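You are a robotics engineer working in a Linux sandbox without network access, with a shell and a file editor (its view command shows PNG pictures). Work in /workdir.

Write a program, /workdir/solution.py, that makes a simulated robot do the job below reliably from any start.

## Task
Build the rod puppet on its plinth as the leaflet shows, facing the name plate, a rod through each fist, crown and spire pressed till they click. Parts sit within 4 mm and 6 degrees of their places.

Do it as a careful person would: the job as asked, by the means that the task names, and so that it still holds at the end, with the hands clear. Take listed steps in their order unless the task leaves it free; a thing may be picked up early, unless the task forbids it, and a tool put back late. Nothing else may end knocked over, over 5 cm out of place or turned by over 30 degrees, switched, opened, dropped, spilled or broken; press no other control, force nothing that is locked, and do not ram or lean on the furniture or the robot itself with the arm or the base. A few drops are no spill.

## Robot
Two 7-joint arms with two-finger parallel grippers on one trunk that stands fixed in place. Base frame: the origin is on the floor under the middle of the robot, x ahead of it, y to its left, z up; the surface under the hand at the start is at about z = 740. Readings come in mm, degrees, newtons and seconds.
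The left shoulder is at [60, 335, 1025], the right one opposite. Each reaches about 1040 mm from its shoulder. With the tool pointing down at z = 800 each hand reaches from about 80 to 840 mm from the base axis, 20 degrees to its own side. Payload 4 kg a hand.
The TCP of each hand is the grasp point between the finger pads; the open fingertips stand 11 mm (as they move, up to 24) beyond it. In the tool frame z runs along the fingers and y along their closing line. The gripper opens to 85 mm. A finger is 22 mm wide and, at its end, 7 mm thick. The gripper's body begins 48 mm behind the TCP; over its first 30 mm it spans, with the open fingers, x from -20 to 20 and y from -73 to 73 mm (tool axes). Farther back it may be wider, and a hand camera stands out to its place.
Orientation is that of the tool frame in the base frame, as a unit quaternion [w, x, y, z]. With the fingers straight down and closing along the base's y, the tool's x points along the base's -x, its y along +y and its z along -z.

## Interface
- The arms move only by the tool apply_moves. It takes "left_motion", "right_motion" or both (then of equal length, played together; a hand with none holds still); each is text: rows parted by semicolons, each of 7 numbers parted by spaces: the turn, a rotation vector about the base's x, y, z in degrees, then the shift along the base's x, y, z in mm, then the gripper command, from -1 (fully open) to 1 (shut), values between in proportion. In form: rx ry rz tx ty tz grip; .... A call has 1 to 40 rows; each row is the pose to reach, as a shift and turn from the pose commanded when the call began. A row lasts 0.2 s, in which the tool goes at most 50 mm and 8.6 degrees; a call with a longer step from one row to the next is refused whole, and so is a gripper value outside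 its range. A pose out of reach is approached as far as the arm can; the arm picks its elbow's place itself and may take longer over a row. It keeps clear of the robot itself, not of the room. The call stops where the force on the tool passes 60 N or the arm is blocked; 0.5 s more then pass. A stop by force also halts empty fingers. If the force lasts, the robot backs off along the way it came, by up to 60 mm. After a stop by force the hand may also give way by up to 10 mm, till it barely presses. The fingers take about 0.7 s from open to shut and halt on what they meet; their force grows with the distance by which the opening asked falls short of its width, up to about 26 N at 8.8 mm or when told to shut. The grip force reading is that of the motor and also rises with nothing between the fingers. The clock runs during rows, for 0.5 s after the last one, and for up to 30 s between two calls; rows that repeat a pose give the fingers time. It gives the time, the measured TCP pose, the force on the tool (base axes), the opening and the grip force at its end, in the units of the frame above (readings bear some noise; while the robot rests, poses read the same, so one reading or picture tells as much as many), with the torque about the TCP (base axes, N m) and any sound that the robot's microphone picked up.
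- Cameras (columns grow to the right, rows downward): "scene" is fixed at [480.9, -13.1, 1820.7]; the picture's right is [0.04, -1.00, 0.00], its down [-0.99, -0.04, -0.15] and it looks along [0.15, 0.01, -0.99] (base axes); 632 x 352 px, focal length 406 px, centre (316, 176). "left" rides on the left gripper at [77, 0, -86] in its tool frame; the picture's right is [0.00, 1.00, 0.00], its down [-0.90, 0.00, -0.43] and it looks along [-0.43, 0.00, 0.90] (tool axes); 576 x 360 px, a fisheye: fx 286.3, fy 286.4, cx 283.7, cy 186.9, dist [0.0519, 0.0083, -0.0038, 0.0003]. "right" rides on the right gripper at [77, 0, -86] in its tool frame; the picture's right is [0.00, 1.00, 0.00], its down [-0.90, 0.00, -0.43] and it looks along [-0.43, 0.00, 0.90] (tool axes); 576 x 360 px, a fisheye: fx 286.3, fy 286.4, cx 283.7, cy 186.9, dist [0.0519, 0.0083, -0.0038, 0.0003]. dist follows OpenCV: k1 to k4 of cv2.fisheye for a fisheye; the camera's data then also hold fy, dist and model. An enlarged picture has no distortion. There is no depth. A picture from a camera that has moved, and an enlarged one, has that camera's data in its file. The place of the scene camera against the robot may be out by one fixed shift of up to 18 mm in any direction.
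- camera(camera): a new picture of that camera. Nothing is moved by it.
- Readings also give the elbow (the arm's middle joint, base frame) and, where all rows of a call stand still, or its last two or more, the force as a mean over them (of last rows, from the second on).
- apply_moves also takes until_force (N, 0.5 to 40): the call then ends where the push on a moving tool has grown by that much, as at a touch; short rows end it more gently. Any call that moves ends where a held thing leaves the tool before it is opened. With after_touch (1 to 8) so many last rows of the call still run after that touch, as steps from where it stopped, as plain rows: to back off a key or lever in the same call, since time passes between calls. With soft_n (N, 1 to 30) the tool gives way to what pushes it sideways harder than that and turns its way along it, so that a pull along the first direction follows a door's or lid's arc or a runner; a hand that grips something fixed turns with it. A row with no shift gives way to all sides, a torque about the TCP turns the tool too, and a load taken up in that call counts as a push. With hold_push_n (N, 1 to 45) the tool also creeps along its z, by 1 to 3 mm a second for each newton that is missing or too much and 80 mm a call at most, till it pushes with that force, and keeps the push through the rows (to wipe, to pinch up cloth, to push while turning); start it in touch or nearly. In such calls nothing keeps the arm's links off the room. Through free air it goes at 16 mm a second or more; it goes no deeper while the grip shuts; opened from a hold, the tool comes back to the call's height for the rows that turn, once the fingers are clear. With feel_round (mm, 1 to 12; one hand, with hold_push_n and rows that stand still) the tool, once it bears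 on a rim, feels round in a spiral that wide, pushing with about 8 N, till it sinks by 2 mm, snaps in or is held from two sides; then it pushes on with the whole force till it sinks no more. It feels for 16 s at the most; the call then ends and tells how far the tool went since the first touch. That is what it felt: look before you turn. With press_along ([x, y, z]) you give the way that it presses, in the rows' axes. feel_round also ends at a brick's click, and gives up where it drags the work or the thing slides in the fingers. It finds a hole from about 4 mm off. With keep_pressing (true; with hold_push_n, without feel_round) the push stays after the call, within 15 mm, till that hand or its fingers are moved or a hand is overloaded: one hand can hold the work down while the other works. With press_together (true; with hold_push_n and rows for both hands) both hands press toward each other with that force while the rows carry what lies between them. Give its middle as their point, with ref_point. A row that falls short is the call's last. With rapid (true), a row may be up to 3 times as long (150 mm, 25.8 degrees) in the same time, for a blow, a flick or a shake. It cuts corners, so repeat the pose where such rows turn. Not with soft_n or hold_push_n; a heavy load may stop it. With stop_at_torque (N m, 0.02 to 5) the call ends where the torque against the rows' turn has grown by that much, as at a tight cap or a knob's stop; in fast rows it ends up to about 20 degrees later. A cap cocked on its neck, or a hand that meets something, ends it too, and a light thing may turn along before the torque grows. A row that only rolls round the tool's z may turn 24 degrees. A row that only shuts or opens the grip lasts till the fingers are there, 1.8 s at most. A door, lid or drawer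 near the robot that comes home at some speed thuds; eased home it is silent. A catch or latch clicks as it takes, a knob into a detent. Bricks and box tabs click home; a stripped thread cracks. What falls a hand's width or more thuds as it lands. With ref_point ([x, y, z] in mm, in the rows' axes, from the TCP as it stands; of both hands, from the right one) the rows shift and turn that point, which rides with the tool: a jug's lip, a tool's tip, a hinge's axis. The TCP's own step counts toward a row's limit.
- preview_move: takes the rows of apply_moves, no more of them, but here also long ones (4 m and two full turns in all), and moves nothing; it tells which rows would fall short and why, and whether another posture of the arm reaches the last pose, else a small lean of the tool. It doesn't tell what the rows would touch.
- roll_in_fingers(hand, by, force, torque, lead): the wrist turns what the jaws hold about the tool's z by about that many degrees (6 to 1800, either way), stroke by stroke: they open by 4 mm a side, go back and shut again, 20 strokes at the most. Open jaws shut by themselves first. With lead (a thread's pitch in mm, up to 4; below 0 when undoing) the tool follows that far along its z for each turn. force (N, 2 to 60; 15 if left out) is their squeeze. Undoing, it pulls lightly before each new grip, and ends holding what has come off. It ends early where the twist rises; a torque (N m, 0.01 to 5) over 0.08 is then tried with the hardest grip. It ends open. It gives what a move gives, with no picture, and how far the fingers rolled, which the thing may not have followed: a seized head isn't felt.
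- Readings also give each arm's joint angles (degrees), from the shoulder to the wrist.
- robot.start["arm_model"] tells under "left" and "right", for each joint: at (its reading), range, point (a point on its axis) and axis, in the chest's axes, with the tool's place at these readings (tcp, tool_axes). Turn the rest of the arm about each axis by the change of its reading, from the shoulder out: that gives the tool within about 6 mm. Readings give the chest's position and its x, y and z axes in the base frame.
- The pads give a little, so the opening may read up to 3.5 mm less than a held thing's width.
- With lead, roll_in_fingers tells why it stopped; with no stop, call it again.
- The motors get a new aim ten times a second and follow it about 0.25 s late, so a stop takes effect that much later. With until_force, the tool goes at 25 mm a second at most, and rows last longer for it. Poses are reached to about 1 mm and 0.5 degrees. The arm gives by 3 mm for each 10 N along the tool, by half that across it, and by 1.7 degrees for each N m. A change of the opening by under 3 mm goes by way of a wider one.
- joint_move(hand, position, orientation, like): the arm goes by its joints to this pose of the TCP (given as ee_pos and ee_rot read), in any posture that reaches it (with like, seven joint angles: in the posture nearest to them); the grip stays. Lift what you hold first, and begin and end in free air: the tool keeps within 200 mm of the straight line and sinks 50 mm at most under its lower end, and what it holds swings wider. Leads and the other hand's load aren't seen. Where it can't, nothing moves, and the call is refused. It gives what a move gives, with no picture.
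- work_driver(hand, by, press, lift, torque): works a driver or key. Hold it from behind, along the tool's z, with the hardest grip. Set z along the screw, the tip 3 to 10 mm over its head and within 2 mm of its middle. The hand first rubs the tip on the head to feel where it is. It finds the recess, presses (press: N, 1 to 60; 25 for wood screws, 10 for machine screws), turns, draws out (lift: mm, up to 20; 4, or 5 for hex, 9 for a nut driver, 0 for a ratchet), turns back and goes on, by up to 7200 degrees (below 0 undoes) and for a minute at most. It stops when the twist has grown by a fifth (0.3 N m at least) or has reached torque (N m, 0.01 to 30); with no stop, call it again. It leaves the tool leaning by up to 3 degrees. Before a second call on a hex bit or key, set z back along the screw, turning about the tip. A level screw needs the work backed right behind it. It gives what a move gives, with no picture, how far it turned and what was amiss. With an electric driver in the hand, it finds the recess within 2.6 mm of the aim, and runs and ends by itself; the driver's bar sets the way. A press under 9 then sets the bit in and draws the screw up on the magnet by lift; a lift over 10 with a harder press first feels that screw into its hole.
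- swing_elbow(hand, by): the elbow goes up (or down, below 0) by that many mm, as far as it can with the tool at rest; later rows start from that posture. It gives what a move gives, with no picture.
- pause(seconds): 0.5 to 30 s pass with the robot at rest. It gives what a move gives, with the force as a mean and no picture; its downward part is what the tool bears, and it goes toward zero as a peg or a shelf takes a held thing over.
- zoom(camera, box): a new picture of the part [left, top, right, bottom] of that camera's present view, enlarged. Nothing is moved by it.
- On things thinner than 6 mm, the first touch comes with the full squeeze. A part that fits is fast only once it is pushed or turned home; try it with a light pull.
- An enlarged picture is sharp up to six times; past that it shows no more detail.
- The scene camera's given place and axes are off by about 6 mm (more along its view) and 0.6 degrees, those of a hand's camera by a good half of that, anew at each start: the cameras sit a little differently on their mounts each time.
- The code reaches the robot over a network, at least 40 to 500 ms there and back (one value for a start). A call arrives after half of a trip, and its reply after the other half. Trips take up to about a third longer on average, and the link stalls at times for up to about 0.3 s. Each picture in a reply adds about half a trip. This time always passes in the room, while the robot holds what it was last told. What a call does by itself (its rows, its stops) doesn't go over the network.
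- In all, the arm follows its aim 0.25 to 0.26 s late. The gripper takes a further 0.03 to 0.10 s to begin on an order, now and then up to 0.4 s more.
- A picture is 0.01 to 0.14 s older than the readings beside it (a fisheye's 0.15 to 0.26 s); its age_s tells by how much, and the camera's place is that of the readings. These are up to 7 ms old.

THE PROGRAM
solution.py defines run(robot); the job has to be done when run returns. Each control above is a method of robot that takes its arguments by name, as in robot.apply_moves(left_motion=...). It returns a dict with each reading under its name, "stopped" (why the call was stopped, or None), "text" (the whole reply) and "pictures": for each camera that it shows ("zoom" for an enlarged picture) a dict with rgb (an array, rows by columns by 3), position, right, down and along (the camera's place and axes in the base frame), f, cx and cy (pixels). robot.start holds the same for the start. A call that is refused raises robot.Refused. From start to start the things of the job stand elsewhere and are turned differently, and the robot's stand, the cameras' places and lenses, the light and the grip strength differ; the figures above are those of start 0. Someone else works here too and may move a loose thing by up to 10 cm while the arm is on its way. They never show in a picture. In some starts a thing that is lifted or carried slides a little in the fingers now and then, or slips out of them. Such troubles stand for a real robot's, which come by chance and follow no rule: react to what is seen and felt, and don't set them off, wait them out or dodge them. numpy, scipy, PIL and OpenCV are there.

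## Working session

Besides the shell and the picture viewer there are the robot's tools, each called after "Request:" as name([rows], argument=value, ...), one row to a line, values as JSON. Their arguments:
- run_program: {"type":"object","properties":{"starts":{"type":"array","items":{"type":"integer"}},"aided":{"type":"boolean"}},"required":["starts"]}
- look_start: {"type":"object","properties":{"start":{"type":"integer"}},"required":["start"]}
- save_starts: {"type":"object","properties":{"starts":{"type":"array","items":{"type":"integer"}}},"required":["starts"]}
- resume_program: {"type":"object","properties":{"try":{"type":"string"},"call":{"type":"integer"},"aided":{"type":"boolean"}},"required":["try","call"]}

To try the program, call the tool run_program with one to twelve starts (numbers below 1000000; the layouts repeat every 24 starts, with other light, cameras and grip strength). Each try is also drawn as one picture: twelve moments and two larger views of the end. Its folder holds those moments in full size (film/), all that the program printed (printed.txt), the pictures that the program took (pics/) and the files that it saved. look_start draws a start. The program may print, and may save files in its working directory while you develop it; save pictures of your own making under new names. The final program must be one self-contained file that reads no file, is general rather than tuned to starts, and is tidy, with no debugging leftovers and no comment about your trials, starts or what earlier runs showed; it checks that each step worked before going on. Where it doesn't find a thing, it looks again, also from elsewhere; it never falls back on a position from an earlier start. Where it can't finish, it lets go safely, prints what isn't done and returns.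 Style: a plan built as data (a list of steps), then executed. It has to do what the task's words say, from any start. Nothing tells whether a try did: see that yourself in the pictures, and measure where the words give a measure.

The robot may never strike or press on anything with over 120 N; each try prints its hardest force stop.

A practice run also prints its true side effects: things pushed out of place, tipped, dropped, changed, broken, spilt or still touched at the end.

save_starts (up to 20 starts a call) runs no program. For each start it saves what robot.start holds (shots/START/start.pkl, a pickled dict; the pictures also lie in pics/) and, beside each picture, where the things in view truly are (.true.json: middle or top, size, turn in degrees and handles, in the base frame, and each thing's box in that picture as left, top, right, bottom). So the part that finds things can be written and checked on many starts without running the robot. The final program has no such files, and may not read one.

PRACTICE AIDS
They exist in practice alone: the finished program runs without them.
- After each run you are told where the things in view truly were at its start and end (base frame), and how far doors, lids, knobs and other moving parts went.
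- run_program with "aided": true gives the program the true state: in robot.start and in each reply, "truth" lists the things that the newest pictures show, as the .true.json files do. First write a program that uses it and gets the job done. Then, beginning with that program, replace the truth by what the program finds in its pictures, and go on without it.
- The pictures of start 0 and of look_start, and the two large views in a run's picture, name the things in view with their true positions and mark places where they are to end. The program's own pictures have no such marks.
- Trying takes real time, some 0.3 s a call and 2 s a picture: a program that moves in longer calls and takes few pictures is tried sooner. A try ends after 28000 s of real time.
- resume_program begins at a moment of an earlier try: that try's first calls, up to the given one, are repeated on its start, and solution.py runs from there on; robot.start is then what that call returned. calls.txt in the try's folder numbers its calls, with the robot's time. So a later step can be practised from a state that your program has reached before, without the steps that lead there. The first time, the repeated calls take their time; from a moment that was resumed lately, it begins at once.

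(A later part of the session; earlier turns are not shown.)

```bash
cd /workdir; cat src/50_room.py src/60_scene.py
```

```text
# ------------------------------------------------------------------------------- room and clearance

WALL_POINT, WALL_NORMAL = np.array([400, -600, 0.0]), heading(81)
TRUNK = np.array([(0, 0, z, 150) for z in (750, 870, 990)] + [(-60, 0, z, 110) for z in (1110, 1230, 1350)]
                 + [(60, y, z, 60) for y in (-335, 335) for z in (780, 860, 940)], float)


class Trouble(Exception):
    """Something didn't go as planned."""


class NoWay(Trouble):
    """A hand can't get to where it should."""


class Lost(Trouble):
    """A thing isn't where it was thought to be."""


class Stuck(Trouble):
    """A part is held in a way that is of no use."""


def finger_end(opening):
    """How far the fingertips stand beyond the TCP."""
    return min(24, math.sqrt(57.15 ** 2 - (opening / 2 - 5) ** 2) - 32)


@lru_cache(maxsize=None)
def gripper(opening):
    """Spheres (x, y, z, radius) that fill a hand in its tool frame."""
    w, e = opening / 2, finger_end(opening)
    knuckle = np.array([55 + opening / 12, -64 - opening / 3.7])
    finger = [(x, w + 3.2, e - z, 3.2) for x in (-8, -2.7, 2.7, 8) for z in (3.2, 9, 15, 21, 27, 34)]
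    finger += [(x, w + y, e - 1, 1) for x in (-10, 10) for y in (1, 6)]
    finger += [(x, w + 8, e - z, 4.8) for x in (-3, 3) for z in (9, 16, 23, 30, 36)]
    finger += [(x, w + 16, e - 44, 8) for x in (-6, 6)]
    for t in (0, 0.3, 0.6):
        finger += [(x, w + 6 + t * (6.7 - w), e - 43 - t * (33 + e), 6.5) for x in (-13, 0, 13)]
    for t in (0, 0.33, 0.66, 1):
        finger += [(x, *(1 - t) * np.array([w + 26, e - 48]) + t * knuckle, 9) for x in (-7, 7)]
    finger += [(x, 11, -60, 11) for x in (-6, 6)] + [(0, 22, -82, 20), (0, 42, -82, 14), (58, 27, -151, 25)]
    body = [(0, 0, -115, 41), (0, 0, -145, 44), (0, 0, -180, 47), (0, 0, -220, 47), (0, 0, -260, 48), (0, 0, -305, 56),
            (-40, 0, -92, 18), (-40, 0, -113, 18), (82, 0, -100, 20), (62, 0, -113, 13), (44, 0, -122, 13),
            (58, 0, -151, 25)]
    return np.vstack([finger, np.array(finger) * [1, -1, 1, 1], body])


def moved(T, spheres):
    centres = place(T, spheres[:, :3])
    return np.concatenate([centres, np.broadcast_to(spheres[:, 3:], centres.shape[:-1] + (1,))], -1)


def swept(spheres, margin):
    """The spheres all along a way through some sets of them, grown by a margin."""
    legs = [np.linspace(a, b, math.ceil(abs(b - a).max() / 45) + 1)[1:] for a, b in zip(spheres, spheres[1:])]
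    return np.vstack([spheres[:1], *legs]).reshape(-1, 4) + [0, 0, 0, margin]


def apart(spheres, others):
    """The least distance between each set of spheres and one other set."""
    sets = spheres.reshape(-1, *spheres.shape[-2:])
    least = np.empty(len(sets))
    for i, own in enumerate(sets):
        squares = np.sum(own[:, :3] ** 2, 1)[:, None] + np.sum(others[:, :3] ** 2, 1) - 2 * own[:, :3] @ others[:, :3].T
        least[i] = (np.sqrt(np.maximum(squares, 0)) - own[:, 3:] - others[:, 3]).min()
    return least.reshape(spheres.shape[:-2])


def bounds_clearance(points):
    return np.minimum(points[..., 2] - TABLE_Z, (points - WALL_POINT) @ WALL_NORMAL)


def clearance(spheres, bodies, enough=40.0, bounded=True):
    """The least distance of each set of spheres or points from the bodies, the table and the wall."""
    points, radii = spheres[..., :3].reshape(-1, 3), spheres[..., 3:].sum(-1).ravel()
    free = np.minimum(bounds_clearance(points) - radii, enough) if bounded else np.full(len(points), enough)
    squares = np.sum(points ** 2, 1)
    for body in bodies:
        centre = body.centre
        near = squares - 2 * points @ centre + centre @ centre < (body.shape.radius + radii + enough) ** 2
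        if near.any():
            free[near] = np.minimum(free[near], body.distance(points[near]) - radii[near])
    return free.reshape(spheres.shape[:-1]).min(-1)

# ------------------------------------------------------------------------------------------- scene

UNSEEN = Shape([block(750, -50, 330, 560, TABLE_Z, 990, WOOD), block(1000, -100, 150, 330, TABLE_Z, 1130, WOOD)], cell=15)
FOUND, SEEN_WELL, GONE = 0.45, 0.55, -0.55

# How a load may slip: drops, each with a turn about the tool's axes, and the spread of shift and turn round each.
SLIPS = [(list(itertools.product((0, 10, 20, 30), [0], (0, -18, 18, -36, 36), [0])), [4, 1, 4], [2, 6, 2]),
         (list(itertools.product([0], (0, -17, 17, -34, 34), [0], (0, -17, 17, -34, 34))), [2, 1.5, 2], [7, 7, 7])]


def box_round(point, half, height=40):
    return point + np.array(list(itertools.product((-half, half), (-half, half), (-height / 2, height / 2))))


def extent(*bodies, margin=8):
    return np.vstack([place(body.pose, body.shape.cloud) + side * margin for body in bodies for side in (-1, 1)])


def standing(shape):
    """How far a thing that stands upright may be from a first guess."""
    return spread([2 * shape.cell, 2 * shape.cell, 1], [0.3, 0.3, 2])


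def on_table(T):
    return pose([*T[:2, 3], TABLE_Z], rot(swing(T[:3, 2], Z)) @ T[:3, :3])


def ground(part):
    """Sets a part right on the table or a tray if it is nearly there."""
    for rise in place(part.pose, part.shape.cloud)[:, 2].min() - TABLE_Z - np.array([0, TRAY_HEIGHT]):
        if abs(rise) < 2.8:
            part.pose = shifted(part.pose, -rise * Z)


def overlaps(shape, T, bodies):
    points = place(T, shape.surface[0][:100])
    return any(np.mean(body.distance(points) < 2) > 0.4 for body in bodies)


class Scene:
    """Both hands, and all that their cameras have shown of the things on the table."""

    def __init__(self, robot, parts):
        self.parts = parts
        self.plinth, self.leaflet = Body("plinth", PLINTH), Body("leaflet", LEAFLET)
        self.trays = [Body("limb tray", LIMB_TRAY), Body("body tray", BODY_TRAY)]
        self.unseen = Body("what hasn't been seen", UNSEEN, np.eye(4))
        self.things = [self.plinth, self.leaflet, *self.trays, *parts]
        self.built, self.table, self.surveys = [], None, 0
        self.hands = [Hand(robot, side, self.things + [self.unseen]) for side in ("left", "right")]
        self.hands[0].other, self.hands[1].other = self.hands[::-1]

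    @property
    def known(self):
        return [b for b in self.things if b.pose is not None]

    @property
    def loose(self):
        return [b for b in self.known if b in self.parts and b not in self.built + [hand.load for hand in self.hands]]

    def pictures(self, *boxes):
        """New views from both hands, enlarged to hold each of these sets of points."""
        self.hands[0].rest()
        return [view for box in boxes for hand in self.hands if (view := hand.camera.view(box))]

    def riders(self, tray):
        """The parts that a tray carries."""
        return [b for b in self.loose if b.centre[2] > TABLE_Z + TRAY_HEIGHT + 3
                and np.all(abs(place(inv(tray.pose), b.centre))[:2] < tray.shape.high[:2])]

    def locate(self, spreads, views):
        """Fits bodies to views, and notes how the loads among them sit in the fingers.  A body that
        matches poorly stays where it was thought to be."""
        before = {body: body.pose for body in self.known}
        fits = fit(spreads, views, self.known)
        for body in spreads:
            for member in body.group if fits[body].match < FOUND else ():
                member.pose = before[member]
        for part in set(self.built) & set(before) - {member for body in spreads for member in body.group}:
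            part.pose = self.plinth.pose @ inv(before[self.plinth]) @ part.pose
        for hand in self.hands:
            if hand.load in spreads:
                hand.hold = inv(hand.tool) @ hand.load.pose
        return fits

    def seek_load(self, hand, views):
        """Finds a load anew that may have slid down between the pads or swung about them, or else twisted."""
        part, axes, rng = hand.load, hand.tool[:3, :3], np.random.default_rng(0)
        others = [b for b in self.known if b is not part]
        evidence = Evidence(views, others, self.table)
        pivot = place(hand.tool, np.vstack([hand.pinched(part.shape, part.pose), 10 * Z]).mean(0))
        down = axes[:, 1] * axes[2, 1] - Z
        best = evidence.weigh(part, [part.pose], spread([2, 0.5, 2], [1, 3, 1], axes, part.centre - pivot))
        for moves, shifts, turns in SLIPS:
            if best.match > (0.9 if part.shape in (CENTRE_ROD, HAND_ROD) and moves is SLIPS[0][0] else 0.74):
                return
            root, scored = spread(shifts, turns, axes, part.centre - pivot), []
            for drop, *turn in moves:
                trial = Body(part.name, part.shape, shifted(turned(part.pose, axes @ turn, pivot), down * drop))
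                change, score = coarse_fit([trial], views, [trial, *others], root, rng)
                scored.append((score, nudged(trial.pose, change, trial.centre)))
            poses = [T for _, T in sorted(scored, key=lambda pair: -pair[0]) if hand.spans(part.shape, T)][:3]
            slid = evidence.weigh(part, poses, root / 2)
            if slid.quality > best.quality and hand.spans(part.shape, slid.pose):
                way = norm(place(slid.pose - part.pose, part.shape.landmarks), axis=1).mean()
                if slid.match > max(best.match + 0.03 + 0.1 * way / part.shape.radius, 0.52):
                    best, part.pose, hand.hold = slid, slid.pose, inv(hand.tool) @ slid.pose

    def missed(self, views, bodies):
        """Those of the bodies whose places these views show empty."""
        def gone(body):
            evidence = Evidence(showing(views, body, 5), [b for b in self.known if b is not body])
            trial = Body(body.name, body.shape, body.pose)
            return (evidence.agreement(body.shape, body.pose[None])[0] < GONE
                    and fit({trial: standing(body.shape)}, evidence.views, evidence.known)[trial].match < 0.7)

        return [body for body in bodies if gone(body)]

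    def unless_bearing(self, unseen):
        """Of built parts that don't show, those that bear none that does."""
        shown = [STEPS[b.name] for b in self.built if b not in unseen and b.shape is not HAND_ROD]
        return [part for part in unseen if not any(step.covers(STEPS[part.name]) for step in shown)]

    def park_both(self):
        """Parks both hands, in whichever order they get past each other."""
        for hand in self.hands + self.hands[:1]:
            with contextlib.suppress(NoWay):
                hand.park()

    def go(self, hand, ways, costs, margin=MARGIN, avoid=None):
        """Takes a hand to the start of the cheapest way; a free other hand makes room if need be."""
        try:
            return hand.go(ways, costs, margin, avoid)
        except NoWay:
            if hand.other.load:
                raise
        hand.other.park()
        return hand.go(ways, costs, margin, avoid)

    @staticmethod
    def _pictures(hand, *boxes):
        hand.rest()
        return [view for box in boxes if (view := hand.camera.view(box))]

    def visit(self, hand, point, azimuth, elevation, *boxes, distance=440):
        """Views from about this direction, whole (None) or enlarged; none if it is out of reach."""
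        azimuth, elevation = azimuth * hand.chain.outward + 17 * math.sin(2 * self.surveys), elevation + self.surveys
        turns = np.array([0, -10, 10, -25, 25])
        poses = hand.viewpoints(point, heading(azimuth + turns, elevation), [distance, distance + 40])
        try:
            hand.go(poses[:, None], np.repeat(abs(turns) / 25, len(poses) // len(turns)), margin=10)
        except NoWay:
            return []
        return self._pictures(hand, *boxes)

    def survey(self, seats_in_use=()):
        """Looks at the whole table, from other places each time, and finds every loose thing anew."""
        middle, views = box_round(WORK_AREA, 170), []
        sides = {hand: WORK_AREA + 300 * hand.chain.outward * Y for hand in self.hands}
        for hand in self.hands:
            views += self.visit(hand, sides[hand], -12, -52, None)
        for hand in self.hands:
            views += self.visit(hand, WORK_AREA, -60, -55, None, middle)
            views += self.visit(hand, WORK_AREA, 0, -84, None, middle, box_round(sides[hand], 170))
            views += self.visit(hand, WORK_AREA, 5, -48, None, middle)
            views += self.visit(hand, sides[hand], -12, -52, box_round(sides[hand], 190))
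        self.surveys += 1
        if self.table is None:
            for hand in self.hands:
                hand.camera.balance(views)
            self.table = Evidence(views, []).table_sides()
        self.built = [part for part in self.built if part.pose is not None]
        loose = [part for part in self.parts if part not in self.built and all(part is not h.load for h in self.hands)]
        before = {body: body.pose for body in self.things}
        seen_before = [(body.shape, body.pose) for body in self.known]
        seats = {part: inv(self.plinth.pose) @ part.pose for part in self.built}
        for body in (self.plinth, self.leaflet, *self.trays, *loose, *seats):
            body.pose = None
        self._find([self.plinth], views, seen_before, 4 if self.unseen.pose is not None else PLAY)
        if self.plinth.pose is None:
            for body in self.things:
                body.pose = before[body]
            raise Lost("the plinth wasn't found")
        for part, seat in seats.items():
            part.pose = self.plinth.pose @ seat
        self._follow_turns(views)
        for part in self.unless_bearing(self.missed(views, self.built)):
            self.built.remove(part)
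            loose.append(part)
            part.pose = None
        if self.unseen.pose is not None:
            self._calibrate(views, (4, 1.5))
        self._find([self.leaflet, *self.trays], views, seen_before)
        views += self._tray_views({part: before[part] for part in loose})
        homes = [(shape, tray.pose @ pose(home)) for shape, (holder, places) in HOMES.items() for home in places
                 for tray in self.trays if tray.shape is holder and tray.pose is not None]
        self._find(loose, views, seen_before + homes + [(shape, self.plinth.pose @ seat) for shape, seat in seats_in_use])
        for body in (self.leaflet, *self.trays):
            if body.pose is None and self.unseen.pose is not None:
                raise Lost(f"the {body.name} wasn't found")
            if body.pose is None:
                body.pose = before[body]
        if self.unseen.pose is not None:
            self.unseen.pose = None
            self._calibrate(views + self._close_ups(), (2.5, 1))

    def _tray_views(self, loose):
        """Views of the trays that may carry these parts.  The hands keep clear of the parts' last places."""
        views = []
        for part, last in loose.items():
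            part.pose = last
        for tray in self.trays:
            if tray.pose is not None and any(HOMES.get(part.shape, [None])[0] is tray.shape for part in loose):
                hand = max(self.hands, key=lambda h: h.chain.outward * tray.centre[1])
                for azimuth, elevation in ((0, -80), (30, -55), (-45, -55)):
                    views += self.visit(hand, tray.centre, azimuth, elevation, box_round(tray.centre, 150))
        for part in loose:
            part.pose = None
        return views

    def _follow_turns(self, views):
        """Finds how far each built part has turned about its foot, together with all that hangs on it."""
        for part in self.built:
            if not part.shape.round and (seen := showing(views, part, 5)):
                part.riders = [b for b in self.built if STEPS[b.name].hangs_on(part.name)]
                self.locate({part: spread(0.6, [0.5, 0.5, 7], arm=part.centre - part.pose[:3, 3])}, seen)
            part.riders = ()

    def _close_ups(self):
        """Near views of the plinth from both hands, each turned another way."""
        views, top = [], place(self.plinth.pose, PLINTH.cloud)
        for hand in self.hands:
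            point = self.plinth.pose[:3, 3]
            views += self.visit(hand, point, 0, -82, top, distance=210)
            with contextlib.suppress(NoWay):
                hand.go(turned(hand.tool, np.outer([100, -100, 70, -70], Z), point)[:, None], [0, 0, 2, 2], margin=15)
                views += self._pictures(hand, top)
            views += self.visit(hand, point, -45, -50, top, distance=220)
            hand.park()
        return views

    def _find(self, bodies, views, expected, play=PLAY):
        """Finds bodies, the large ones first: where they are expected, else standing anywhere, else lying anyhow."""
        for searching in (False, True):
            for body in sorted(bodies, key=lambda b: -b.shape.bulk):
                hints = [T for shape, T in expected if shape is body.shape and not overlaps(shape, T, self.known)]
                if body.pose is not None or not (searching or hints):
                    continue
                evidence = Evidence(views, self.known, self.table)
                best = evidence.weigh(body, hints, standing(body.shape), play)
                if searching:
                    best = max(best, self._seek(evidence, body, hints, play))
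                if best.sure or searching and best.quality > FOUND:
                    upended = body.shape in (BELT, CENTRE_ROD) and best.pose[2, 2] < 0
                    body.pose = best.pose @ turned(np.eye(4), X * 180 * upended, body.shape.centre)
                    if body in self.trays:
                        body.pose = on_table(body.pose)
                    elif body in self.parts:
                        ground(body)

    def _seek(self, evidence, body, hints, play):
        """The best place for a body in the parts of the table that show its colours."""
        best, shape = Find(), body.shape
        upright, lying = evidence.leads(shape, True), evidence.leads(shape, False)
        for _ in range(6):
            best = max(best, self._fit_standing(evidence, body, next(upright, ()), play))
            if body in self.parts and not best.sure:
                poses, hints = [*next(lying, ()), *evidence.climb(shape, np.reshape(hints, (-1, 4, 4)), ANY_WAY)], []
                fallen = evidence.polish(body, evidence.weigh(body, poses, spread(2, 5)), spread(1.5, 4))
                best = fallen if fallen.quality > best.quality + 0.04 else best
            if best.sure or best.quality > (0.6 if body in self.parts else FOUND):
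                break
        return best

    def _fit_standing(self, evidence, body, poses, play):
        shape = body.shape
        if body is self.plinth or body in self.trays:
            poses = [*poses[:2], *(turned(T, Z * 180, place(T, shape.centre)) for T in poses[:1])]
        best = evidence.weigh(body, poses, standing(shape), play)
        if body not in self.parts or best.quality > FOUND:
            best = evidence.polish(body, best, standing(shape), play)
        if best.quality and (body is self.plinth or body in self.trays):
            either = best.pose, turned(best.pose, Z * 180, place(best.pose, shape.centre))
            best = evidence.weigh(body, [max(either, key=lambda T: self._rightness(evidence, shape, T, play))],
                                  standing(shape), play)
        return best

    @staticmethod
    def _rightness(evidence, shape, T, play):
        """How well a board is turned: the plinth shows it by its holes and plate, a tray by its load."""
        board = Body("", shape, T)
        if shape is PLINTH:
            return fit({board: standing(shape)}, showing(evidence.views, board), evidence.known, play)[board].match
        return sum(evidence.agreement(part, T @ pose(places)).sum() for part, (tray, places) in HOMES.items() if tray is shape)

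    def _calibrate(self, views, doubts):
        """Corrects the cameras' places so that all views agree on the plinth."""
        others = [b for b in self.known if b is not self.plinth]
        for doubt in doubts:
            sightings = []
            for view in showing(views, self.plinth):
                alone = Body("plinth", PLINTH, self.plinth.pose)
                found = fit({alone: spread([doubt] * 3, [doubt / 4] * 3)}, [view], others)[alone]
                sightings.append((view, alone.pose, found))
            calibrate(self.plinth, sightings)
            for view in views:
                view.pose = view.given @ view.camera.correction
```

```bash
cd /workdir; cat dev/carry.py; python3 dev/carry.py 028 x | tail -60; cat dev/par.sh; cat dev/smoke.py
```

```text
# where loads are carried
import re,sys,glob,numpy as np
tot=[]
for f in sorted(glob.glob('/workdir/runs/%s*/log.txt'%sys.argv[1])):
    last={};t0=0;step=''
    for l in open(f):
        if '=====' in l: step=l.split()[3:6]
        m=re.match(r'(\d+) (\d+)s (\w+) +(\w+).*-> (\[.*?\]) \[.*?\] ([\d.]+)',l)
        if m and m[3] in('joint_move','apply_moves'):
            s=m[4][0].lower();p=np.array(eval(m[5]));w=float(m[6])
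            if m[3]=='joint_move' and 3<w<80 and s in last: tot.append((f[14:26],' '.join(step),int(m[2])-t0,last[s],p))
            last[s]=p
        m=re.match(r'(\d+) (\d+)s',l)
        if m: t0=int(m[2])
n=len({r[0] for r in tot});L=np.array([np.linalg.norm(r[3]-r[4]) for r in tot]);P=np.array([np.linspace(r[3],r[4],10) for r in tot]);W=np.repeat(1.5+L[:,None]/300,10,1)/10/n
print('loaded joint moves a run',len(tot)/n,'seconds',W.sum())
for z in (950,1000,1050,1100,1200,1300): print('z>',z,round(W[P[...,2]>z].sum()/W.sum(),2),end='; ')
print('x<420',W[P[...,0]<420].sum()/W.sum(),'|y|>500',W[abs(P[...,1])>500].sum()/W.sum())
if len(sys.argv)>2:
  for r in tot:
    if r[4][2]>1200 or r[4][0]<400 or abs(r[4][1])>520: print(r[0],r[1],r[4].round())
028_start144 right forearm call [ 823. -180. 1266.]
028_start144 right forearm call [ 836. -162. 1269.]
028_start144 right forearm call [ 841. -138. 1239.]
028_start144 right hand rod [ 653.  -36. 1257.]
028_start144 crown call 972 [ 680. -147. 1284.]
028_start144 spire call 1017 [ 749.  -83. 1227.]
028_start148 left upper arm [ 592.  -88. 1210.]
028_start148 right upper arm [377. 222. 931.]
028_start148 right forearm call [ 857. -120. 1248.]
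028_start148 right forearm call [ 823.   26. 1254.]
028_start148 right forearm call [ 744.  131. 1208.]
028_start148 left hand rod [ 565.  -41. 1273.]
028_start148 right hand rod [ 704. -314. 1246.]
028_start148 right hand rod [ 622.   21. 1258.]
028_start148 spire call 1025 [ 658.  -29. 1232.]
028_start148 spire call 1025 [ 340. -187.  973.]
028_start157 left upper arm [ 632. -189. 1414.]
028_start157 right upper arm [313. -27. 931.]
028_start157 right forearm call [ 675.   -7. 1457.]
028_start157 left hand rod [ 555. -404. 1317.]
028_start157 right hand rod [ 706.    8. 1267.]
028_start157 spire call 1057 [ 660.  -77. 1215.]
028_start159 skirt call 133 [ 575. -128. 1210.]
028_start159 torso call 224 [394. 206. 888.]
028_start159 torso call 224 [ 874. -105. 1293.]
028_start159 torso call 224 [ 545. -175. 1301.]
028_start159 collar call 429 [395. 286. 932.]
028_start159 collar call 429 [270. 208. 938.]
028_start159 left upper arm [ 597.   15. 1317.]
028_start159 right hand rod [ 501. -141. 1246.]
028_start159 head call 956 [ 821.  141. 1224.]
028_start159 head call 956 [ 790.  138. 1241.]
028_start159 head call 956 [ 768.  127. 1241.]
028_start159 head call 956 [ 745.  104. 1236.]
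028_start159 head call 956 [ 708.   55. 1220.]
028_start159 crown call 1013 [ 652. -492. 1270.]
028_start159 spire call 1059 [ 575. -201. 1270.]
028_start161 wing call 318 [ 396.   56. 1139.]
028_start161 wing call 318 [ 572.  -21. 1408.]
028_start161 wing call 318 [ 396. -105. 1038.]
028_start161 wing call 318 [ 578.  432. 1356.]
028_start161 right upper arm [ 753. -563. 1033.]
028_start161 crown call 1218 [ 350. -305.  899.]
028_start163 skirt call 184 [ 784. -131. 1400.]
028_start163 collar call 421 [ 857.  184. 1303.]
028_start163 collar call 421 [ 641.  429. 1465.]
028_start163 left upper arm [ 517.  111. 1601.]
028_start163 left upper arm [ 877. -136. 1225.]
028_start163 right upper arm [ 665. -560.  886.]
028_start163 right upper arm [ 381. -162.  817.]
028_start163 right upper arm [ 296. -221.  797.]
028_start163 right forearm call [ 308. -232.  927.]
028_start163 right hand rod [ 554.   26. 1261.]
028_start163 spire call 984 [ 518. -170. 1311.]
028_start163 spire call 984 [ 656.  -79. 1206.]
028_start163 spire call 984 [ 805.  -32. 1280.]
028_start163 spire call 1045 [ 368. -102. 1063.]
028_start163 spire call 1045 [257. 375. 977.]
028_start164 belt call 259 [ 789. -250. 1233.]
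028_start164 belt call 259 [370.  24. 992.]
#!/bin/bash
# usage: par.sh STEPS starts...
steps=$1; shift; cd /workdir; printf '%s\n' "$@" | xargs -P2 -I{} sh -c "timeout 500 python3 dev/smoke.py {} $steps > /tmp/sm{}.txt 2>&1"; for s in "$@"; do grep -v ^total /tmp/sm$s.txt | sed 's/-0 /0 /g; s/\[ /[/g; s/  */ /g; s/\.\]/]/g'; done
# plans the whole job on a kinematic robot with perfect vision
from real import *
import lib,traceback
n=int(sys.argv[1]);robot=Fake(n);b=Builder(robot);sc=b.scene;set_real(sc,n)
def locate(spreads,views): return {x:Fit(1,100,np.eye(6),np.eye(6)*.1,x.centre) for x in spreads}
sc.locate=locate;sc.missed=lambda *a:[];sc.pictures=lambda *a:[]
sc.survey=lambda *a:None;sc.seek_load=lambda *a:None
Evidence.weigh=lambda s,b,P,*a:Find(1,1,1,P[0])
st=b.slide_tray
def slide(tray,T):log.append(f'TRAY {(T-tray.pose)[:2,3].round()} {rotvec(T[:3,:3]@tray.pose[:3,:3].T)[2]:.0f}');st(tray,T)
b.slide_tray=slide
for h in sc.hands: h.park()
log=[];b.troubles=set()
grip=b.grip
def g(hand,part,grasp,width,*a,**k):
    robot.grip=width;robot.r['heard']='snap';log.append(f"{hand.side[0]} at{grasp[:3,3].round(0)} z{grasp[:3,2].round(1)} y{grasp[:3,1].round(1)} w{width:.0f}".replace('. ',' ').replace('  ',' '));return grip(hand,part,grasp,width,*a,**k)
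b.grip=g
lib.ATTEMPTS=3;b.check=lambda s:setattr(b.bodies[s.name],"pose",b.seat(s))
att=b.attempt
def attempt(step):
    try: att(step)
    except Trouble as e: print('   ',type(e).__name__,'>'.join(f'{f.name}:{f.lineno}' for f in traceback.extract_tb(e.__traceback__)[2:]));raise
b.attempt=attempt
_route=Hand._route;cnt=[0]
def route(h,goal,*a):
    t=time.time();r=_route(h,goal,*a);cnt[0]+=1
    if r is None or len(r)>2:
        pickle.dump(dict(n=n,side=h.side,goal=goal,a=a,r=r,t=time.time()-t,poses={x.name:x.pose for x in sc.things+[sc.unseen]},hands={x.side:(x.q,x.tool,x.width,x.load and x.load.name,x.hold) for x in sc.hands}),open(f'/tmp/routes/{n}_{sys.argv[2]}_{cnt[0]:03}.pkl','wb'))
    return r
Hand._route=route
only=[int(a) for a in sys.argv[2].split(',')] if len(sys.argv)>2 else range(15)
for k,step in enumerate(PLAN):
    if k>max(only): break
    if k not in only:
        [h.park() for h in sc.hands if norm(h.tool[:2,3]-sc.plinth.pose[:2,3])<250];p=b.bodies[step.name];p.pose=b.seat(step);sc.built.append(p);continue
    t=time.time();t0=robot.r['time_s'];log.clear()
    try: b.carry_out(step)
    except Trouble as e:
        print('FAILED',e);p=b.bodies[step.name];p.pose=b.seat(step);sc.built.append(p)
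        for h in sc.hands:h.load=None
    print(f"{n} {step.name:16} cpu {time.time()-t:3.0f} sim {robot.r['time_s']-t0:4.0f}",' | '.join(log),flush=True)
import resource;print('total',robot.r['time_s'],'cpu',time.process_time(),'mem',resource.getrusage(0).ru_maxrss//1024)
```

```bash
cd /workdir; cat src/30_kin.py src/65_grasps.py; cat dev/tail.py
```

```text
# -------------------------------------------------------------------------------------- kinematics

UPPER_LINK, LOWER_LINK, WRIST_TO_TCP = 420.8, 314.4, 309.6
SWIVELS = np.arange(-60, 101, 10.0)


def _spin(axis, degrees):
    """Rotations about the y (1) or z (2) axis."""
    c, s = np.cos(np.radians(degrees)), np.sin(np.radians(degrees))
    i, j = (axis + 1) % 3, (axis + 2) % 3
    R = np.zeros(np.shape(degrees) + (3, 3))
    R[..., axis, axis], R[..., i, i], R[..., j, j], R[..., j, i], R[..., i, j] = 1, c, c, s, -s
    return R


def _zyz(R):
    return np.degrees(np.stack([np.arctan2(R[..., 1, 2], R[..., 0, 2]),
                                np.arccos(np.clip(R[..., 2, 2], -1, 1)),
                                np.arctan2(R[..., 2, 1], -R[..., 2, 0])], -1))


def wrap(degrees):
    return (degrees + 180) % 360 - 180


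class Chain:
    """An arm as ball shoulder, hinged elbow and ball wrist: near enough to plan postures with."""

    def __init__(self, model, chest):
        points, axes = np.array(model["point"]), np.array(model["axis"])
        self.shoulder = np.array([*points[0, :2], 0.0]) + chest
        self.outward = np.sign(points[0, 1])
        self.limits = np.array(model["range"])
        along = {0: Z, 2: points[3] - points[1], 4: points[5] - points[3], 6: points[6] - points[5]}
        self.signs = np.array([np.sign(axes[i] @ along[i]) if i in along else 1 for i in range(7)])
        self.flange = np.eye(3)
        bare = self.forward(np.array(model["at"]))[0][:3, :3]
        self.flange = rot(Z * round(rotvec(bare.T @ np.array(model["tool_axes"]).T)[2] / 90) * 90)

    def forward(self, q):
        """Tool pose, elbow and wrist at these joint angles."""
        a = q * self.signs
        R = _spin(2, a[..., 0]) @ _spin(1, a[..., 1]) @ _spin(2, a[..., 2])
        elbow = self.shoulder + UPPER_LINK * R[..., 2]
        R = R @ _spin(1, a[..., 3])
        wrist = elbow + LOWER_LINK * R[..., 2]
        R = R @ _spin(2, a[..., 4]) @ _spin(1, a[..., 5]) @ _spin(2, a[..., 6]) @ self.flange
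        return pose(wrist + WRIST_TO_TCP * R[..., 2], R), elbow, wrist

    def postures(self, T):
        """Joint angles [..., posture, 7] for every elbow swivel and either bend of the wrist."""
        T = T[..., None, :, :]
        span = T[..., :3, 3] - WRIST_TO_TCP * T[..., :3, 2] - self.shoulder
        d = np.clip(norm(span, axis=-1, keepdims=True), 150, UPPER_LINK + LOWER_LINK - 0.01)
        along = unit(span)
        up = unit(Z - along * along[..., 2:])
        side = np.cross(up, along) * self.outward
        foot = (UPPER_LINK ** 2 - LOWER_LINK ** 2 + d ** 2) / (2 * d)
        swivel = np.radians(SWIVELS)[:, None]
        elbow = foot * along + np.sqrt(UPPER_LINK ** 2 - foot ** 2) * (np.cos(swivel) * up + np.sin(swivel) * side)
        fore = d * along - elbow
        hinge = np.cross(elbow, fore)
        wrist = _zyz(np.swapaxes(axes_from(fore, hinge), -1, -2) @ T[..., :3, :3] @ self.flange.T)
        q = np.concatenate([_zyz(axes_from(elbow, hinge)), angle(elbow, fore)[..., None], wrist], -1)
        flipped = q * [1, 1, 1, 1, 1, -1, 1] + [0, 0, 0, 0, 180, 0, 180]
        return wrap(np.concatenate([q, flipped], -2) * self.signs)

    def steady(self, q):
        """Whether the arm can halt in a posture: clear of its limits and of singular ones."""
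        return (np.all((q > self.limits[:, 0] + 5) & (q < self.limits[:, 1] - 5))
                and q[1] > 8 and q[3] > 20 and abs(q[5]) > 12)

    def strain(self, q):
        """0 for an easy posture, growing towards joint limits and singular postures; inf past them."""
        room = np.minimum(q - self.limits[:, 0], self.limits[:, 1] - q)
        cost = np.sum(np.clip(1 - room / [25, 20, 25, 30, 30, 20, 30], 0, None) ** 2, -1) * 3
        cost += 4 * np.clip(1 - abs(q[..., 5]) / 40, 0, None) ** 2 + 3 * np.clip(1 - q[..., 1] / 25, 0, None) ** 2
        cost += 2 * (q[..., 4] / 150) ** 4 + 8 * np.clip(1 - q[..., 3] / 45, 0, None) ** 2
        return np.where(room.min(-1) < 5, np.inf, cost)


# ------------------------------------------------------------------------------------------ grasps

FINGER_PLAY, BACK_OFF, LIFT = 10.0, 65.0, 65.0
HANDOVER_COST = 6.0
LENS_ROOM = (77, 0, -86, 36)


def across(point, direction, cost=0.0):
    """A place to pinch a part along one direction."""
    return np.array(point, float), [direction], cost


def around(point, axis, cost=0.0, ways=6):
    """A place to pinch a part along so many directions square to an axis."""
    axis = unit(axis)
    return np.array(point, float), rot(np.outer(np.arange(ways) * 180 / ways, axis)) @ (Z if axis[1] else Y), cost


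def squarely(point, axis, cost=0.0):
    """A place where a limb twists in the fingers unless they meet its flat sides."""
    return around(point, axis, cost, 2)


PINCHES = {
    CENTRE_ROD: [across((0, 0, z), Y, cost) for z, cost in ((200, 0), (160, 0), (112, 0), (70, 1))],
    HAND_ROD: [across((0, 0, z), Y, cost) for z, cost in ((189, 0), (150, 1), (110, 1))],
    SKIRT: [across((0, 0, z), Y) for z in (80, 55)],
    BELT: [across((0, 0, 7), Y), across((0, 0, 9.5), Y), across((14, 0, 7), Z, 1)],
    COLLAR: [*(across((0, 0, z), Y) for z in (5, 7, 9.3)), across((9, 0, 5), Z, 2)],
    TORSO: [across((0, 0, 47), X, 0.5), around((0, 0, 6), Z, 0.5), across((0, 0, 45), Y), across((0, 29, 33), X, 1),
            across((22, 0, 44), Y, 1.5), across((-22, 0, 44), Y, 1.5)],
    WING: [across((0, 0, -8), X, 4), *(across((x, 0, z), Y) for x, z in ((0, 72), (27, 48), (-27, 48), (0, 45)))],
    HEAD: [around((0, 0, 44), Z), around((0, 0, 6), Z, 1), around((0, 0, 62), Z, 2)],
    UPPER_ARM: [squarely((2, 0, 4.4), X), squarely((13, 0, 3.4), X), squarely((22.2, 0, -14), Z, 0.5),
                squarely((25.5, 0, -28), (-5.5, 0, 21), 0.5), squarely((44, 0, -38), Z, 0.5),
                across((44, 0, -38), Z, 1), across((0, 0, -9), Y, 2)],
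    FOREARM: [squarely((0, -20, 6.5), Y), squarely((0, 0, 6.5), Z), squarely((0, -50, 6.5), Z, 0.5),
              across((0, -50, 6.5), Z, 4)],
    CROWN: [across((0, 0, z), Y, cost) for z, cost in ((4, 0), (5.5, 0), (12, 2), (15, 2), (22.5, 2))],
    SPIRE: [across((0, 0, 5), Y), across((0, 0, 7), Y), across((0, 0, 9.3), Y), across((0, 0, 17), Y, 3)],
    BODY_TRAY: [around((85, 42, 48), Z)],
    LIMB_TRAY: [around((x, 62, 45), Z) for x in (-85, -20)] + [around((38, y, 58), Z) for y in (45, -35)],
}
LIMBS = (UPPER_ARM, FOREARM)


def backed(tools, distances):
    """For each tool pose, the poses so far back along the fingers."""
    return tools[..., None, :, :] @ pose(np.outer(distances, -Z))


def raised(tools, heights):
    return pose(np.outer(heights, Z)) @ tools[..., None, :, :]


def finger_room(ways, openings, bodies, bounded=True):
    """The least clearance of the gripper along each way, a row of tool poses."""
    openings, free = np.broadcast_to(np.rint(np.minimum(openings, 85)), len(ways)), np.full(len(ways), 10.0)
    for k in range(ways.shape[1]):
        for opening in np.unique(openings[free > 0]):
            rows = np.flatnonzero((openings == opening) & (free > 0))
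            free[rows] = np.minimum(free[rows], clearance(moved(ways[rows, k], gripper(opening)), bodies, 10.0, bounded))
    return free


def pinches(shape, site, frames, pads, cost):
    """The grasps of a shape round a site, with the tool turned in these ways and its fingertips so far
    beyond and beside the site, at which the pads meet it face to face.  The cost is one for all, or one
    for each way."""
    skin = np.vstack([shape.surface[0][:3000], shape.edges[0]]) - site
    x, y, z = np.moveaxis((skin[norm(skin, axis=1) < 50] @ frames).astype(np.float32), -1, 0)
    weight = (shape.surface[0].mean(0) - site) @ frames
    for depth, side in pads:
        under = np.array([(abs(x - side) < 11 + k) & (abs(z - depth + 18.5) < 18.5 + k) for k in (-3.5, 0, 2)])
        reach = np.array([np.where(under, way, -99).max(-1) for way in (y, -y)])
        high, low, slope = reach[0, 1], -reach[1, 1], (np.diff(reach, axis=1) / [[3.5], [2]]).max((0, 1))
        contacts = under[1] & np.array([y > high[:, None] - 0.4, y < low[:, None] + 0.4])
        spots = np.array([np.sum(contacts * v, -1) / (contacts.sum(-1) + 1e-9) for v in (x, z)])
        off, (aside, ahead), width = norm(spots[:, 0] - spots[:, 1], axis=0), spots.mean(1), high - low
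        bite = depth - np.where(contacts, z, depth).min(-1).max(0)
        costs = (cost + off / 3 + 3 * slope + abs(aside - side) / 8 + np.clip(9 - depth + ahead, 0, None) / 4
                 + np.clip(8 - bite, 0, None) ** 2 / 3 + np.hypot(weight[:, 0] - aside, weight[:, 2] - ahead) / 60)
        for k in np.flatnonzero((off < np.clip(width / 6, 3, 6)) & (slope < 0.45) & (width > 4) & (width < 78)):
            tcp = site + frames[k] @ [side, (high[k] + low[k]) / 2, depth - finger_end(width[k])]
            yield pose(tcp, frames[k]), width[k], costs[k]


def usable(shape, found):
    """The tool poses, openings and costs of the grasps, each either way round, that leave the fingers
    room and keep the part away from the palm and the lens."""
    tools, widths, costs = map(np.array, zip(*found))
    tools, widths, costs = np.vstack([tools, tools * [-1, -1, 1, 1]]), np.tile(widths, 2), np.tile(costs, 2)
    alone, spheres = [Body("", shape, np.eye(4))], gripper(85)
    shy = np.vstack([spheres[(spheres[:, 2] < -55) & (abs(spheres[:, 1]) < 30)], LENS_ROOM])
    clear = finger_room(backed(tools, [0, 10, 25]), widths + FINGER_PLAY, alone, False) > 1.5
    clear[clear] = clearance(moved(tools[clear], shy), alone, 10.0, False) > 6
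    return tools[clear], widths[clear], costs[clear]


@lru_cache(maxsize=None)
def grasps(shape):
    """Tool poses in a part's frame at which it can be held well, their openings and costs."""
    found, pads = [], ((3, 0), (5, 0), (11, 0), (19, 0), (6, 6), (6, -6))
    for site, closings, cost in PINCHES[shape]:
        for closing in closings:
            frames = rot(np.outer(np.arange(0, 360, 15), closing)) @ axes_from(closing, X if closing[2] > 0.9 else Z)
            found += pinches(shape, site, frames[..., [1, 2, 0]], pads, cost)
    return usable(shape, found)


@lru_cache(maxsize=8)
def level_grasps(shape, up):
    """The grasps of a shape, and more that come from above with level fingertips when it lies this way up."""
    up = unit(up)
    exact = [np.cross(np.cross(ways[0], ways[-1]), up) if len(ways) > 1 else ways[0] for _, ways, _ in PINCHES[shape]]
    closings = unit([*heading(np.arange(0, 180, 10)) @ axes_from(up, [0.6, 0.48, 0.64]).T,
                     *(way for way in exact if norm(way) > 0.1 and abs(unit(way) @ up) < 0.2)])
    frames = axes_from(np.cross(closings, np.cross(closings, up)), closings)
    frames = (frames[:, None] @ rot(np.outer([0, 12, -12, 27, -27], Y))).reshape(-1, 3, 3)
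    pads = list(itertools.product((3.5, 5.5, 11), (0, 4, -4, 8, -8)))
    found = []
    for site, ways, _ in PINCHES[shape]:
        skew = np.degrees(np.arccos(np.clip(abs(frames[:, :, 1] @ np.transpose(ways)).max(1), 0, 1))) * (shape in LIMBS)
        found += pinches(shape, site, frames, pads, 1.0 + np.clip(skew - 8, 0, None) / 4)
    return tuple(map(np.concatenate, zip(grasps(shape), usable(shape, found)))) if found else grasps(shape)


def grasps_for(part):
    up = part.pose[2, :3]
    return grasps(part.shape) if part.shape.round or up[2] > 0.98 else level_grasps(part.shape, tuple(up.round(2)))


def spins(shape):
    """The turns that leave a shape as it is."""
    return pose(rotation=rot(np.outer(np.arange(0, 360, 15 if shape.round else 360), Z)))


def way_costs(hand, ways, carrying, backing, widths, bodies):
    """What it costs a hand to follow each way.  The fingers are shut on the part while it makes the
    moves 'carrying' from the way's middle pose, and a little open while it makes those in 'backing'."""
    rows = np.flatnonzero(hand.reaches(ways))
    free = finger_room(raised(ways[rows, 1], carrying), widths[rows], bodies)
    rows, free = rows[free > 1], free[free > 1]
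    free = np.minimum(free, finger_room(backed(ways[rows, 1], backing), widths[rows] + FINGER_PLAY, bodies))
    rows, free = rows[free > 1], free[free > 1]
    costs = np.full(len(ways), np.inf)
    for some in np.array_split(np.arange(len(rows)), len(rows) // 500 + 1):
        if len(some):
            costs[rows[some]] = hand.efforts(ways[rows[some]])[0].min(1) + 4 * np.clip(1 - free[some] / 6, 0, 1) ** 2
    return costs


def pick_ways(hand, part, lift, tools, widths, bodies):
    """For each grasp and each of the part's spins: the way to pick the part up, and its cost."""
    level = pose(rotation=rot(Z * math.degrees(math.atan2(part.pose[2, 1], part.pose[2, 0])) * part.shape.round))
    at = (part.pose @ level @ spins(part.shape) @ tools[:, None]).reshape(-1, 4, 4)
    ways = np.stack([backed(at, [BACK_OFF])[:, 0], at, shifted(at, lift * Z)], 1)
    costs = way_costs(hand, ways, [0, 8, 20, 40] if lift else [-2], [0, 8, 20, 40, BACK_OFF],
                      np.repeat(widths, len(at) // len(tools)), [b for b in bodies if b is not part])
    return ways.reshape(len(tools), -1, 3, 4, 4), costs.reshape(len(tools), -1)


def place_ways(hand, shape, seat, rise, tools, widths, bodies):
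    """For each grasp and each of the part's spins: the way to lower it onto its seat, and its cost."""
    at = (seat @ spins(shape) @ tools[:, None]).reshape(-1, 4, 4)
    ways = np.stack([shifted(at, rise * Z), at, backed(at, [BACK_OFF])[:, 0]], 1)
    costs = way_costs(hand, ways, np.linspace(-1, rise, int(rise / 15) + 2), [0, 8, 20, 40, BACK_OFF],
                      np.repeat(widths, len(at) // len(tools)), bodies)
    return ways.reshape(len(tools), -1, 3, 4, 4), costs.reshape(len(tools), -1)


def shortlist(tools, costs, most, spacing=1.0):
    """The cheapest grasps that differ clearly from each other."""
    order, best = np.argsort(costs)[:np.isfinite(costs).sum()], []
    while len(order) and len(best) < most:
        best.append(order[0])
        order = order[norm((tools[order] - tools[order[0]])[:, :3] / [0.45, 0.45, 0.45, 7], axis=(1, 2)) > spacing]
    return np.array(best, int)


def sharing_costs(tool, width, tools, widths, least=5):
    """What it costs to take a part by each of these grasps while another hand holds it."""
    giver = np.vstack([moved(tool, gripper(round(width))),
                       moved(backed(tool, [0, 15]), gripper(round(min(85, width + FINGER_PLAY)))).reshape(-1, 4)])
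    free = np.array([apart(moved(backed(T, [0, 15, 40]), gripper(round(min(85, w + FINGER_PLAY)))), giver).min()
                     if np.dot(T[:3, 2], tool[:3, 2]) < 0.35 else 0 for T, w in zip(tools, widths)])
    return np.where(free > least, 3 * np.clip(1 - free / 20, 0, 1) ** 2 + tools[:, :3, 2] @ tool[:3, 2] + 1, np.inf)


def passing_costs(tools, widths, *takings):
    """What it costs to go on from each of these grasps by one of the other hand's takings."""
    return HANDOVER_COST + np.array([np.min(sharing_costs(tool, width, *takings[:2]) + takings[2], initial=np.inf)
                                     for tool, width in zip(tools, widths)])

# ---------------------------------------------------------------- development tail (not in the final program)
import pickle, time, os, json, resource, traceback
np.set_printoptions(suppress=True, linewidth=200, precision=2)
TRUE_NAMES = {'puppet plinth': PLINTH, 'centre rod': CENTRE_ROD, 'carved skirt': SKIRT, 'carved belt': BELT, 'painted torso': TORSO, 'gilt back wing': WING, 'gilt collar': COLLAR, 'white-faced head': HEAD, 'upper arm': UPPER_ARM, 'forearm': FOREARM, 'hand rod': HAND_ROD, 'gilt crown': CROWN, 'crown spire': SPIRE}
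class Spy:
    def __init__(s, robot):
        s._r = robot; s.start = robot.start; s.Refused = robot.Refused; s.log = open('log.txt', 'w'); s.n = 0; s.t = 0; s.last_truth = None; s.t0 = time.time()
    def note(s, *a):
        print('   #', *a, file=s.log, flush=True)
    def __getattr__(s, name):
        f = getattr(s._r, name)
        def g(**k):
            d = {a: (v if not a.endswith('motion') else f"{v.count(';')+1}r " + ' '.join(f'{float(x):.1f}' for x in v.split(';')[-1].split())) if a not in ('position', 'like', 'orientation') else np.round(v, 0 if a != 'orientation' else 2).tolist() for a, v in k.items()}
            try: r = f(**k)
            except s.Refused as e:
                s.n += 1
                print('REFUSED', name, *d.values(), e, file=s.log, flush=True); raise
            s.n += 1; s.t = r.get('time_s', s.t)
            side = k.get('hand') or next((a[:-7] for a in k if a.endswith('motion')), None)
            out = {a[len(side) + 1:]: r[a] for a in r if side and a in (side + '_ee_pos', side + '_force', side + '_width')}
            if name == 'pause': out = {a: r[a] for a in ('left_force', 'right_force')}
            if name == 'joint_move': out['dq'] = round(abs(np.array(r[side + '_joint angles']) - k['like']).max())
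            extra = {a: r[a] for a in r if not a.startswith(('left_', 'right_', 'chest')) and 'joints allow' not in a and a not in ('text', 'pictures', 'time_s', 'truth') and r[a]}
            print(s.n, f'{s.t:.0f}s', name, (side or '')[:1].upper() if name == 'apply_moves' else '', *d.values(), '->', *out.values(), extra or '', file=s.log, flush=True)
            if any(w in r['text'] for w in ('click', 'thud', 'crack')) and not extra: s.note('TEXT', r['text'][-300:])
            if r.get('truth'):
                t = r['truth']; s.last_truth = t['things'] if isinstance(t, dict) else t
            return r
        return g
def pack(v, **extra):
    p = dict(v.lens); p['rgb'] = cv2.imencode('.png', v.rgb)[1]
    return dict(picture=p, camera=v.camera.hand.side, screens=v.screens.astype('f4'), correction=v.camera.correction, **extra)
def against_truth(robot, b):
    near = [x for x in robot.last_truth or [] if TRUE_NAMES.get(x['name']) is b.shape]
    if not near or b.pose is None: return ''
    x = min(near, key=lambda x: norm(b.centre - x['centre']))
    yaw = '' if b.shape.round else f" yaw{wrap(np.degrees(np.arctan2(b.pose[1, 0], b.pose[0, 0])) - x['yaw']):+.0f}"
    return f"E={np.round(b.centre - x['centre'], 1)}{yaw} tilt {angle(b.pose[:3, 2], Z):.0f}/{x['tilt']}"
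def instrument(robot):
    os.makedirs('looks', exist_ok=True); count = [0]
    locate = Scene.locate
    def spy_locate(scene, spreads, views):
        before = {b.name: b.pose for b in scene.known}
        out = locate(scene, spreads, views); count[0] += 1
        pickle.dump(dict(views=[pack(v) for v in views], before=before, spreads={b.name: r for b, r in spreads.items()}, tools={h.side: h.tool for h in scene.hands}, loads={h.side: h.load and h.load.name for h in scene.hands}, after={b.name: b.pose for b in spreads}, truth=robot.last_truth), open(f'looks/{count[0]:03}.pkl', 'wb'))
        for b, f in out.items():
            if b.name != 'plinth' or f.match < .7 or norm(b.centre - place(before[b.name], b.shape.centre)) > 1:
                robot.note(f"look {count[0]}: {b.name} m={f.match:.2f} L={f.length:.0f} d={np.round(b.centre - place(before[b.name], b.shape.centre), 1)} r={np.round(rotvec(b.pose[:3, :3] @ before[b.name][:3, :3].T), 1)}", against_truth(robot, b))
        return out
    Scene.locate = spy_locate
    missed = Scene.missed
    def spy_missed(scene, views, bodies):
        out = missed(scene, views, bodies)
        if out:
            count[0] += 1
            pickle.dump(dict(views=[pack(v) for v in views], before={b.name: b.pose for b in scene.known}, truth=robot.last_truth), open(f'looks/{count[0]:03}.pkl', 'wb'))
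            robot.note(f'look {count[0]}: MISSED', [(b.name, against_truth(robot, b)) for b in out])
        return out
    Scene.missed = spy_missed
    pictures = Scene._pictures; visits = []
    def visit(*a):
        V = pictures(*a); visits.append([pack(v) for v in V]); return V
    Scene._pictures = staticmethod(visit)
    survey = Scene.survey
    def spy_survey(scene, *a, **k):
        visits.clear()
        try: return survey(scene, *a, **k)
        finally:
            pickle.dump(dict(visits=visits, truth=robot.last_truth, after={b.name: b.pose for b in scene.things}), open(f'visits{scene.surveys if scene.surveys > 1 else ""}.pkl', 'wb')); visits.clear()
            robot.note('surveyed; missing:', [b.name for b in scene.things if b.pose is None])
            pickle.dump(dict(poses={b.name: b.pose for b in scene.things}, table=scene.table), open(f'scene{scene.surveys}.pkl', 'wb'))
    Scene.survey = spy_survey
    seek = Scene.seek_load
    def spy_seek(scene, hand, views):
        T = hand.load.pose; seek(scene, hand, views)
        if hand.load.pose is not T: robot.note('SLID', np.round(hand.load.centre - place(T, hand.load.shape.centre), 1), round(gap(T, hand.load.pose)[1]), 'deg')
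    Scene.seek_load = spy_seek
    def traced(cls, name):
        plain = getattr(cls, name)
        def g(self, *a, **k):
            c = time.process_time(); robot.note('>', name, *[getattr(x, 'side', None) or x.name for x in a if hasattr(x, 'side') or hasattr(x, 'name')])
            try: out = plain(self, *a, **k)
            except Exception as e:
                if not getattr(e, 'noted', 0): robot.note('!!', name, type(e).__name__, e); e.noted = 1
                raise
            finally:
                if time.process_time() - c > 4: robot.note('<', name, f'cpu {time.process_time() - c:.0f}')
            if name == 'sight': robot.note(f'doubt {out[1]:.2f}')
            return out
        setattr(cls, name, g)
    for name in ('pickings', 'watch', 'grip', 'hand_over', 'set_down', 'sight', 'enter', 'press', 'fit_part', 'check', 'inspect', 'adjust', 'settle', 'make_room', 'slide_tray', 'recover'):
        if hasattr(Builder, name): traced(Builder, name)
    grip = Builder.grip
    def spy_grip(self, hand, part, grasp, width, *a, **k):
        robot.note(f'grasp at {grasp[:3, 3].round(0)} z={grasp[:3, 2]} y={grasp[:3, 1]} w={width:.1f}; world z={(part.pose @ grasp)[:3, 2]}')
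        return grip(self, hand, part, grasp, width, *a, **k)
    Builder.grip = spy_grip
    carry_out = Builder.carry_out
    def spy_carry_out(self, step):
        sc = self.scene
        state = dict(n=robot.n, start={k: robot.start[k] for k in robot.start if k != 'truth'}, poses={b.name: b.pose for b in sc.things + [sc.unseen]}, built=[b.name for b in sc.built], table=sc.table, surveys=sc.surveys, tray_homes={t.name: T for t, T in self.tray_homes.items()}, clicked=set(self.clicked),
                     hands=[dict(aim=h.aim, opening=h.opening, correction=h.camera.correction, colour_table=h.camera.colour_table, extra=getattr(h, 'dev_state', None)) for h in sc.hands])
        pickle.dump(state, open(f'state_{PLAN.index(step):02}.pkl', 'wb'))
        robot.note(f'===== {PLAN.index(step)} {step.name}  call {robot.n} sim {robot.t:.0f} real {time.time() - robot.t0:.0f} cpu {time.process_time():.0f} mem {resource.getrusage(0).ru_maxrss // 1024}')
        if PLAN.index(step) >= DEV.get('stop', 99): raise Trouble('dev stop')
        if DEV.get('survey_only'):
            sc.survey([(step.shape, step.seat)]); raise SystemError('surveyed')
        return carry_out(self, step)
    Builder.carry_out = spy_carry_out
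DEV = json.load(open('/workdir/dev/dev.json')) if os.path.exists('/workdir/dev/dev.json') else {}
ATTEMPTS = DEV.get('attempts', ATTEMPTS)
_plain_run = run
def run(robot):
    resumed = robot.start.get('time_s', 0) > 0
    robot = Spy(robot); instrument(robot)
    try:
        if resumed:
            state = pickle.load(open(DEV['state'], 'rb')); now = robot.start; robot.start = state['start']; robot.n = state['n']
            init = Builder.__init__
            def restored(self, r):
                init(self, r); sc = self.scene; self.troubles = set()
                for b in sc.things + [sc.unseen]: b.pose = state['poses'][b.name]
                sc.built = [self.bodies[n] for n in state['built']]; sc.table = state['table']; sc.surveys = state['surveys']; self.clicked = state.get('clicked', set()); self.tray_homes = {self.bodies[n]: T for n, T in state.get('tray_homes', {}).items()}
                for h, d in zip(sc.hands, state['hands']):
                    h.aim, h.opening, h.camera.correction, h.camera.colour_table = d['aim'], d['opening'], d['correction'], d['colour_table']
                sc.hands[0].rest()
            Builder.__init__ = restored
            inner = Builder.carry_out
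            Builder.carry_out = lambda self, step: None if step.name in state['built'] and self.bodies[step.name] in self.scene.built else inner(self, step)
        _plain_run(robot)
    except Exception:
        robot.note(traceback.format_exc()); print(traceback.format_exc()[-600:] if 'surveyed' not in traceback.format_exc() else 'surveyed')
    robot.note(f'===== end call {robot.n} sim {robot.t:.0f} real {time.time() - robot.t0:.0f} cpu {time.process_time():.0f} mem {resource.getrusage(0).ru_maxrss // 1024}')
```

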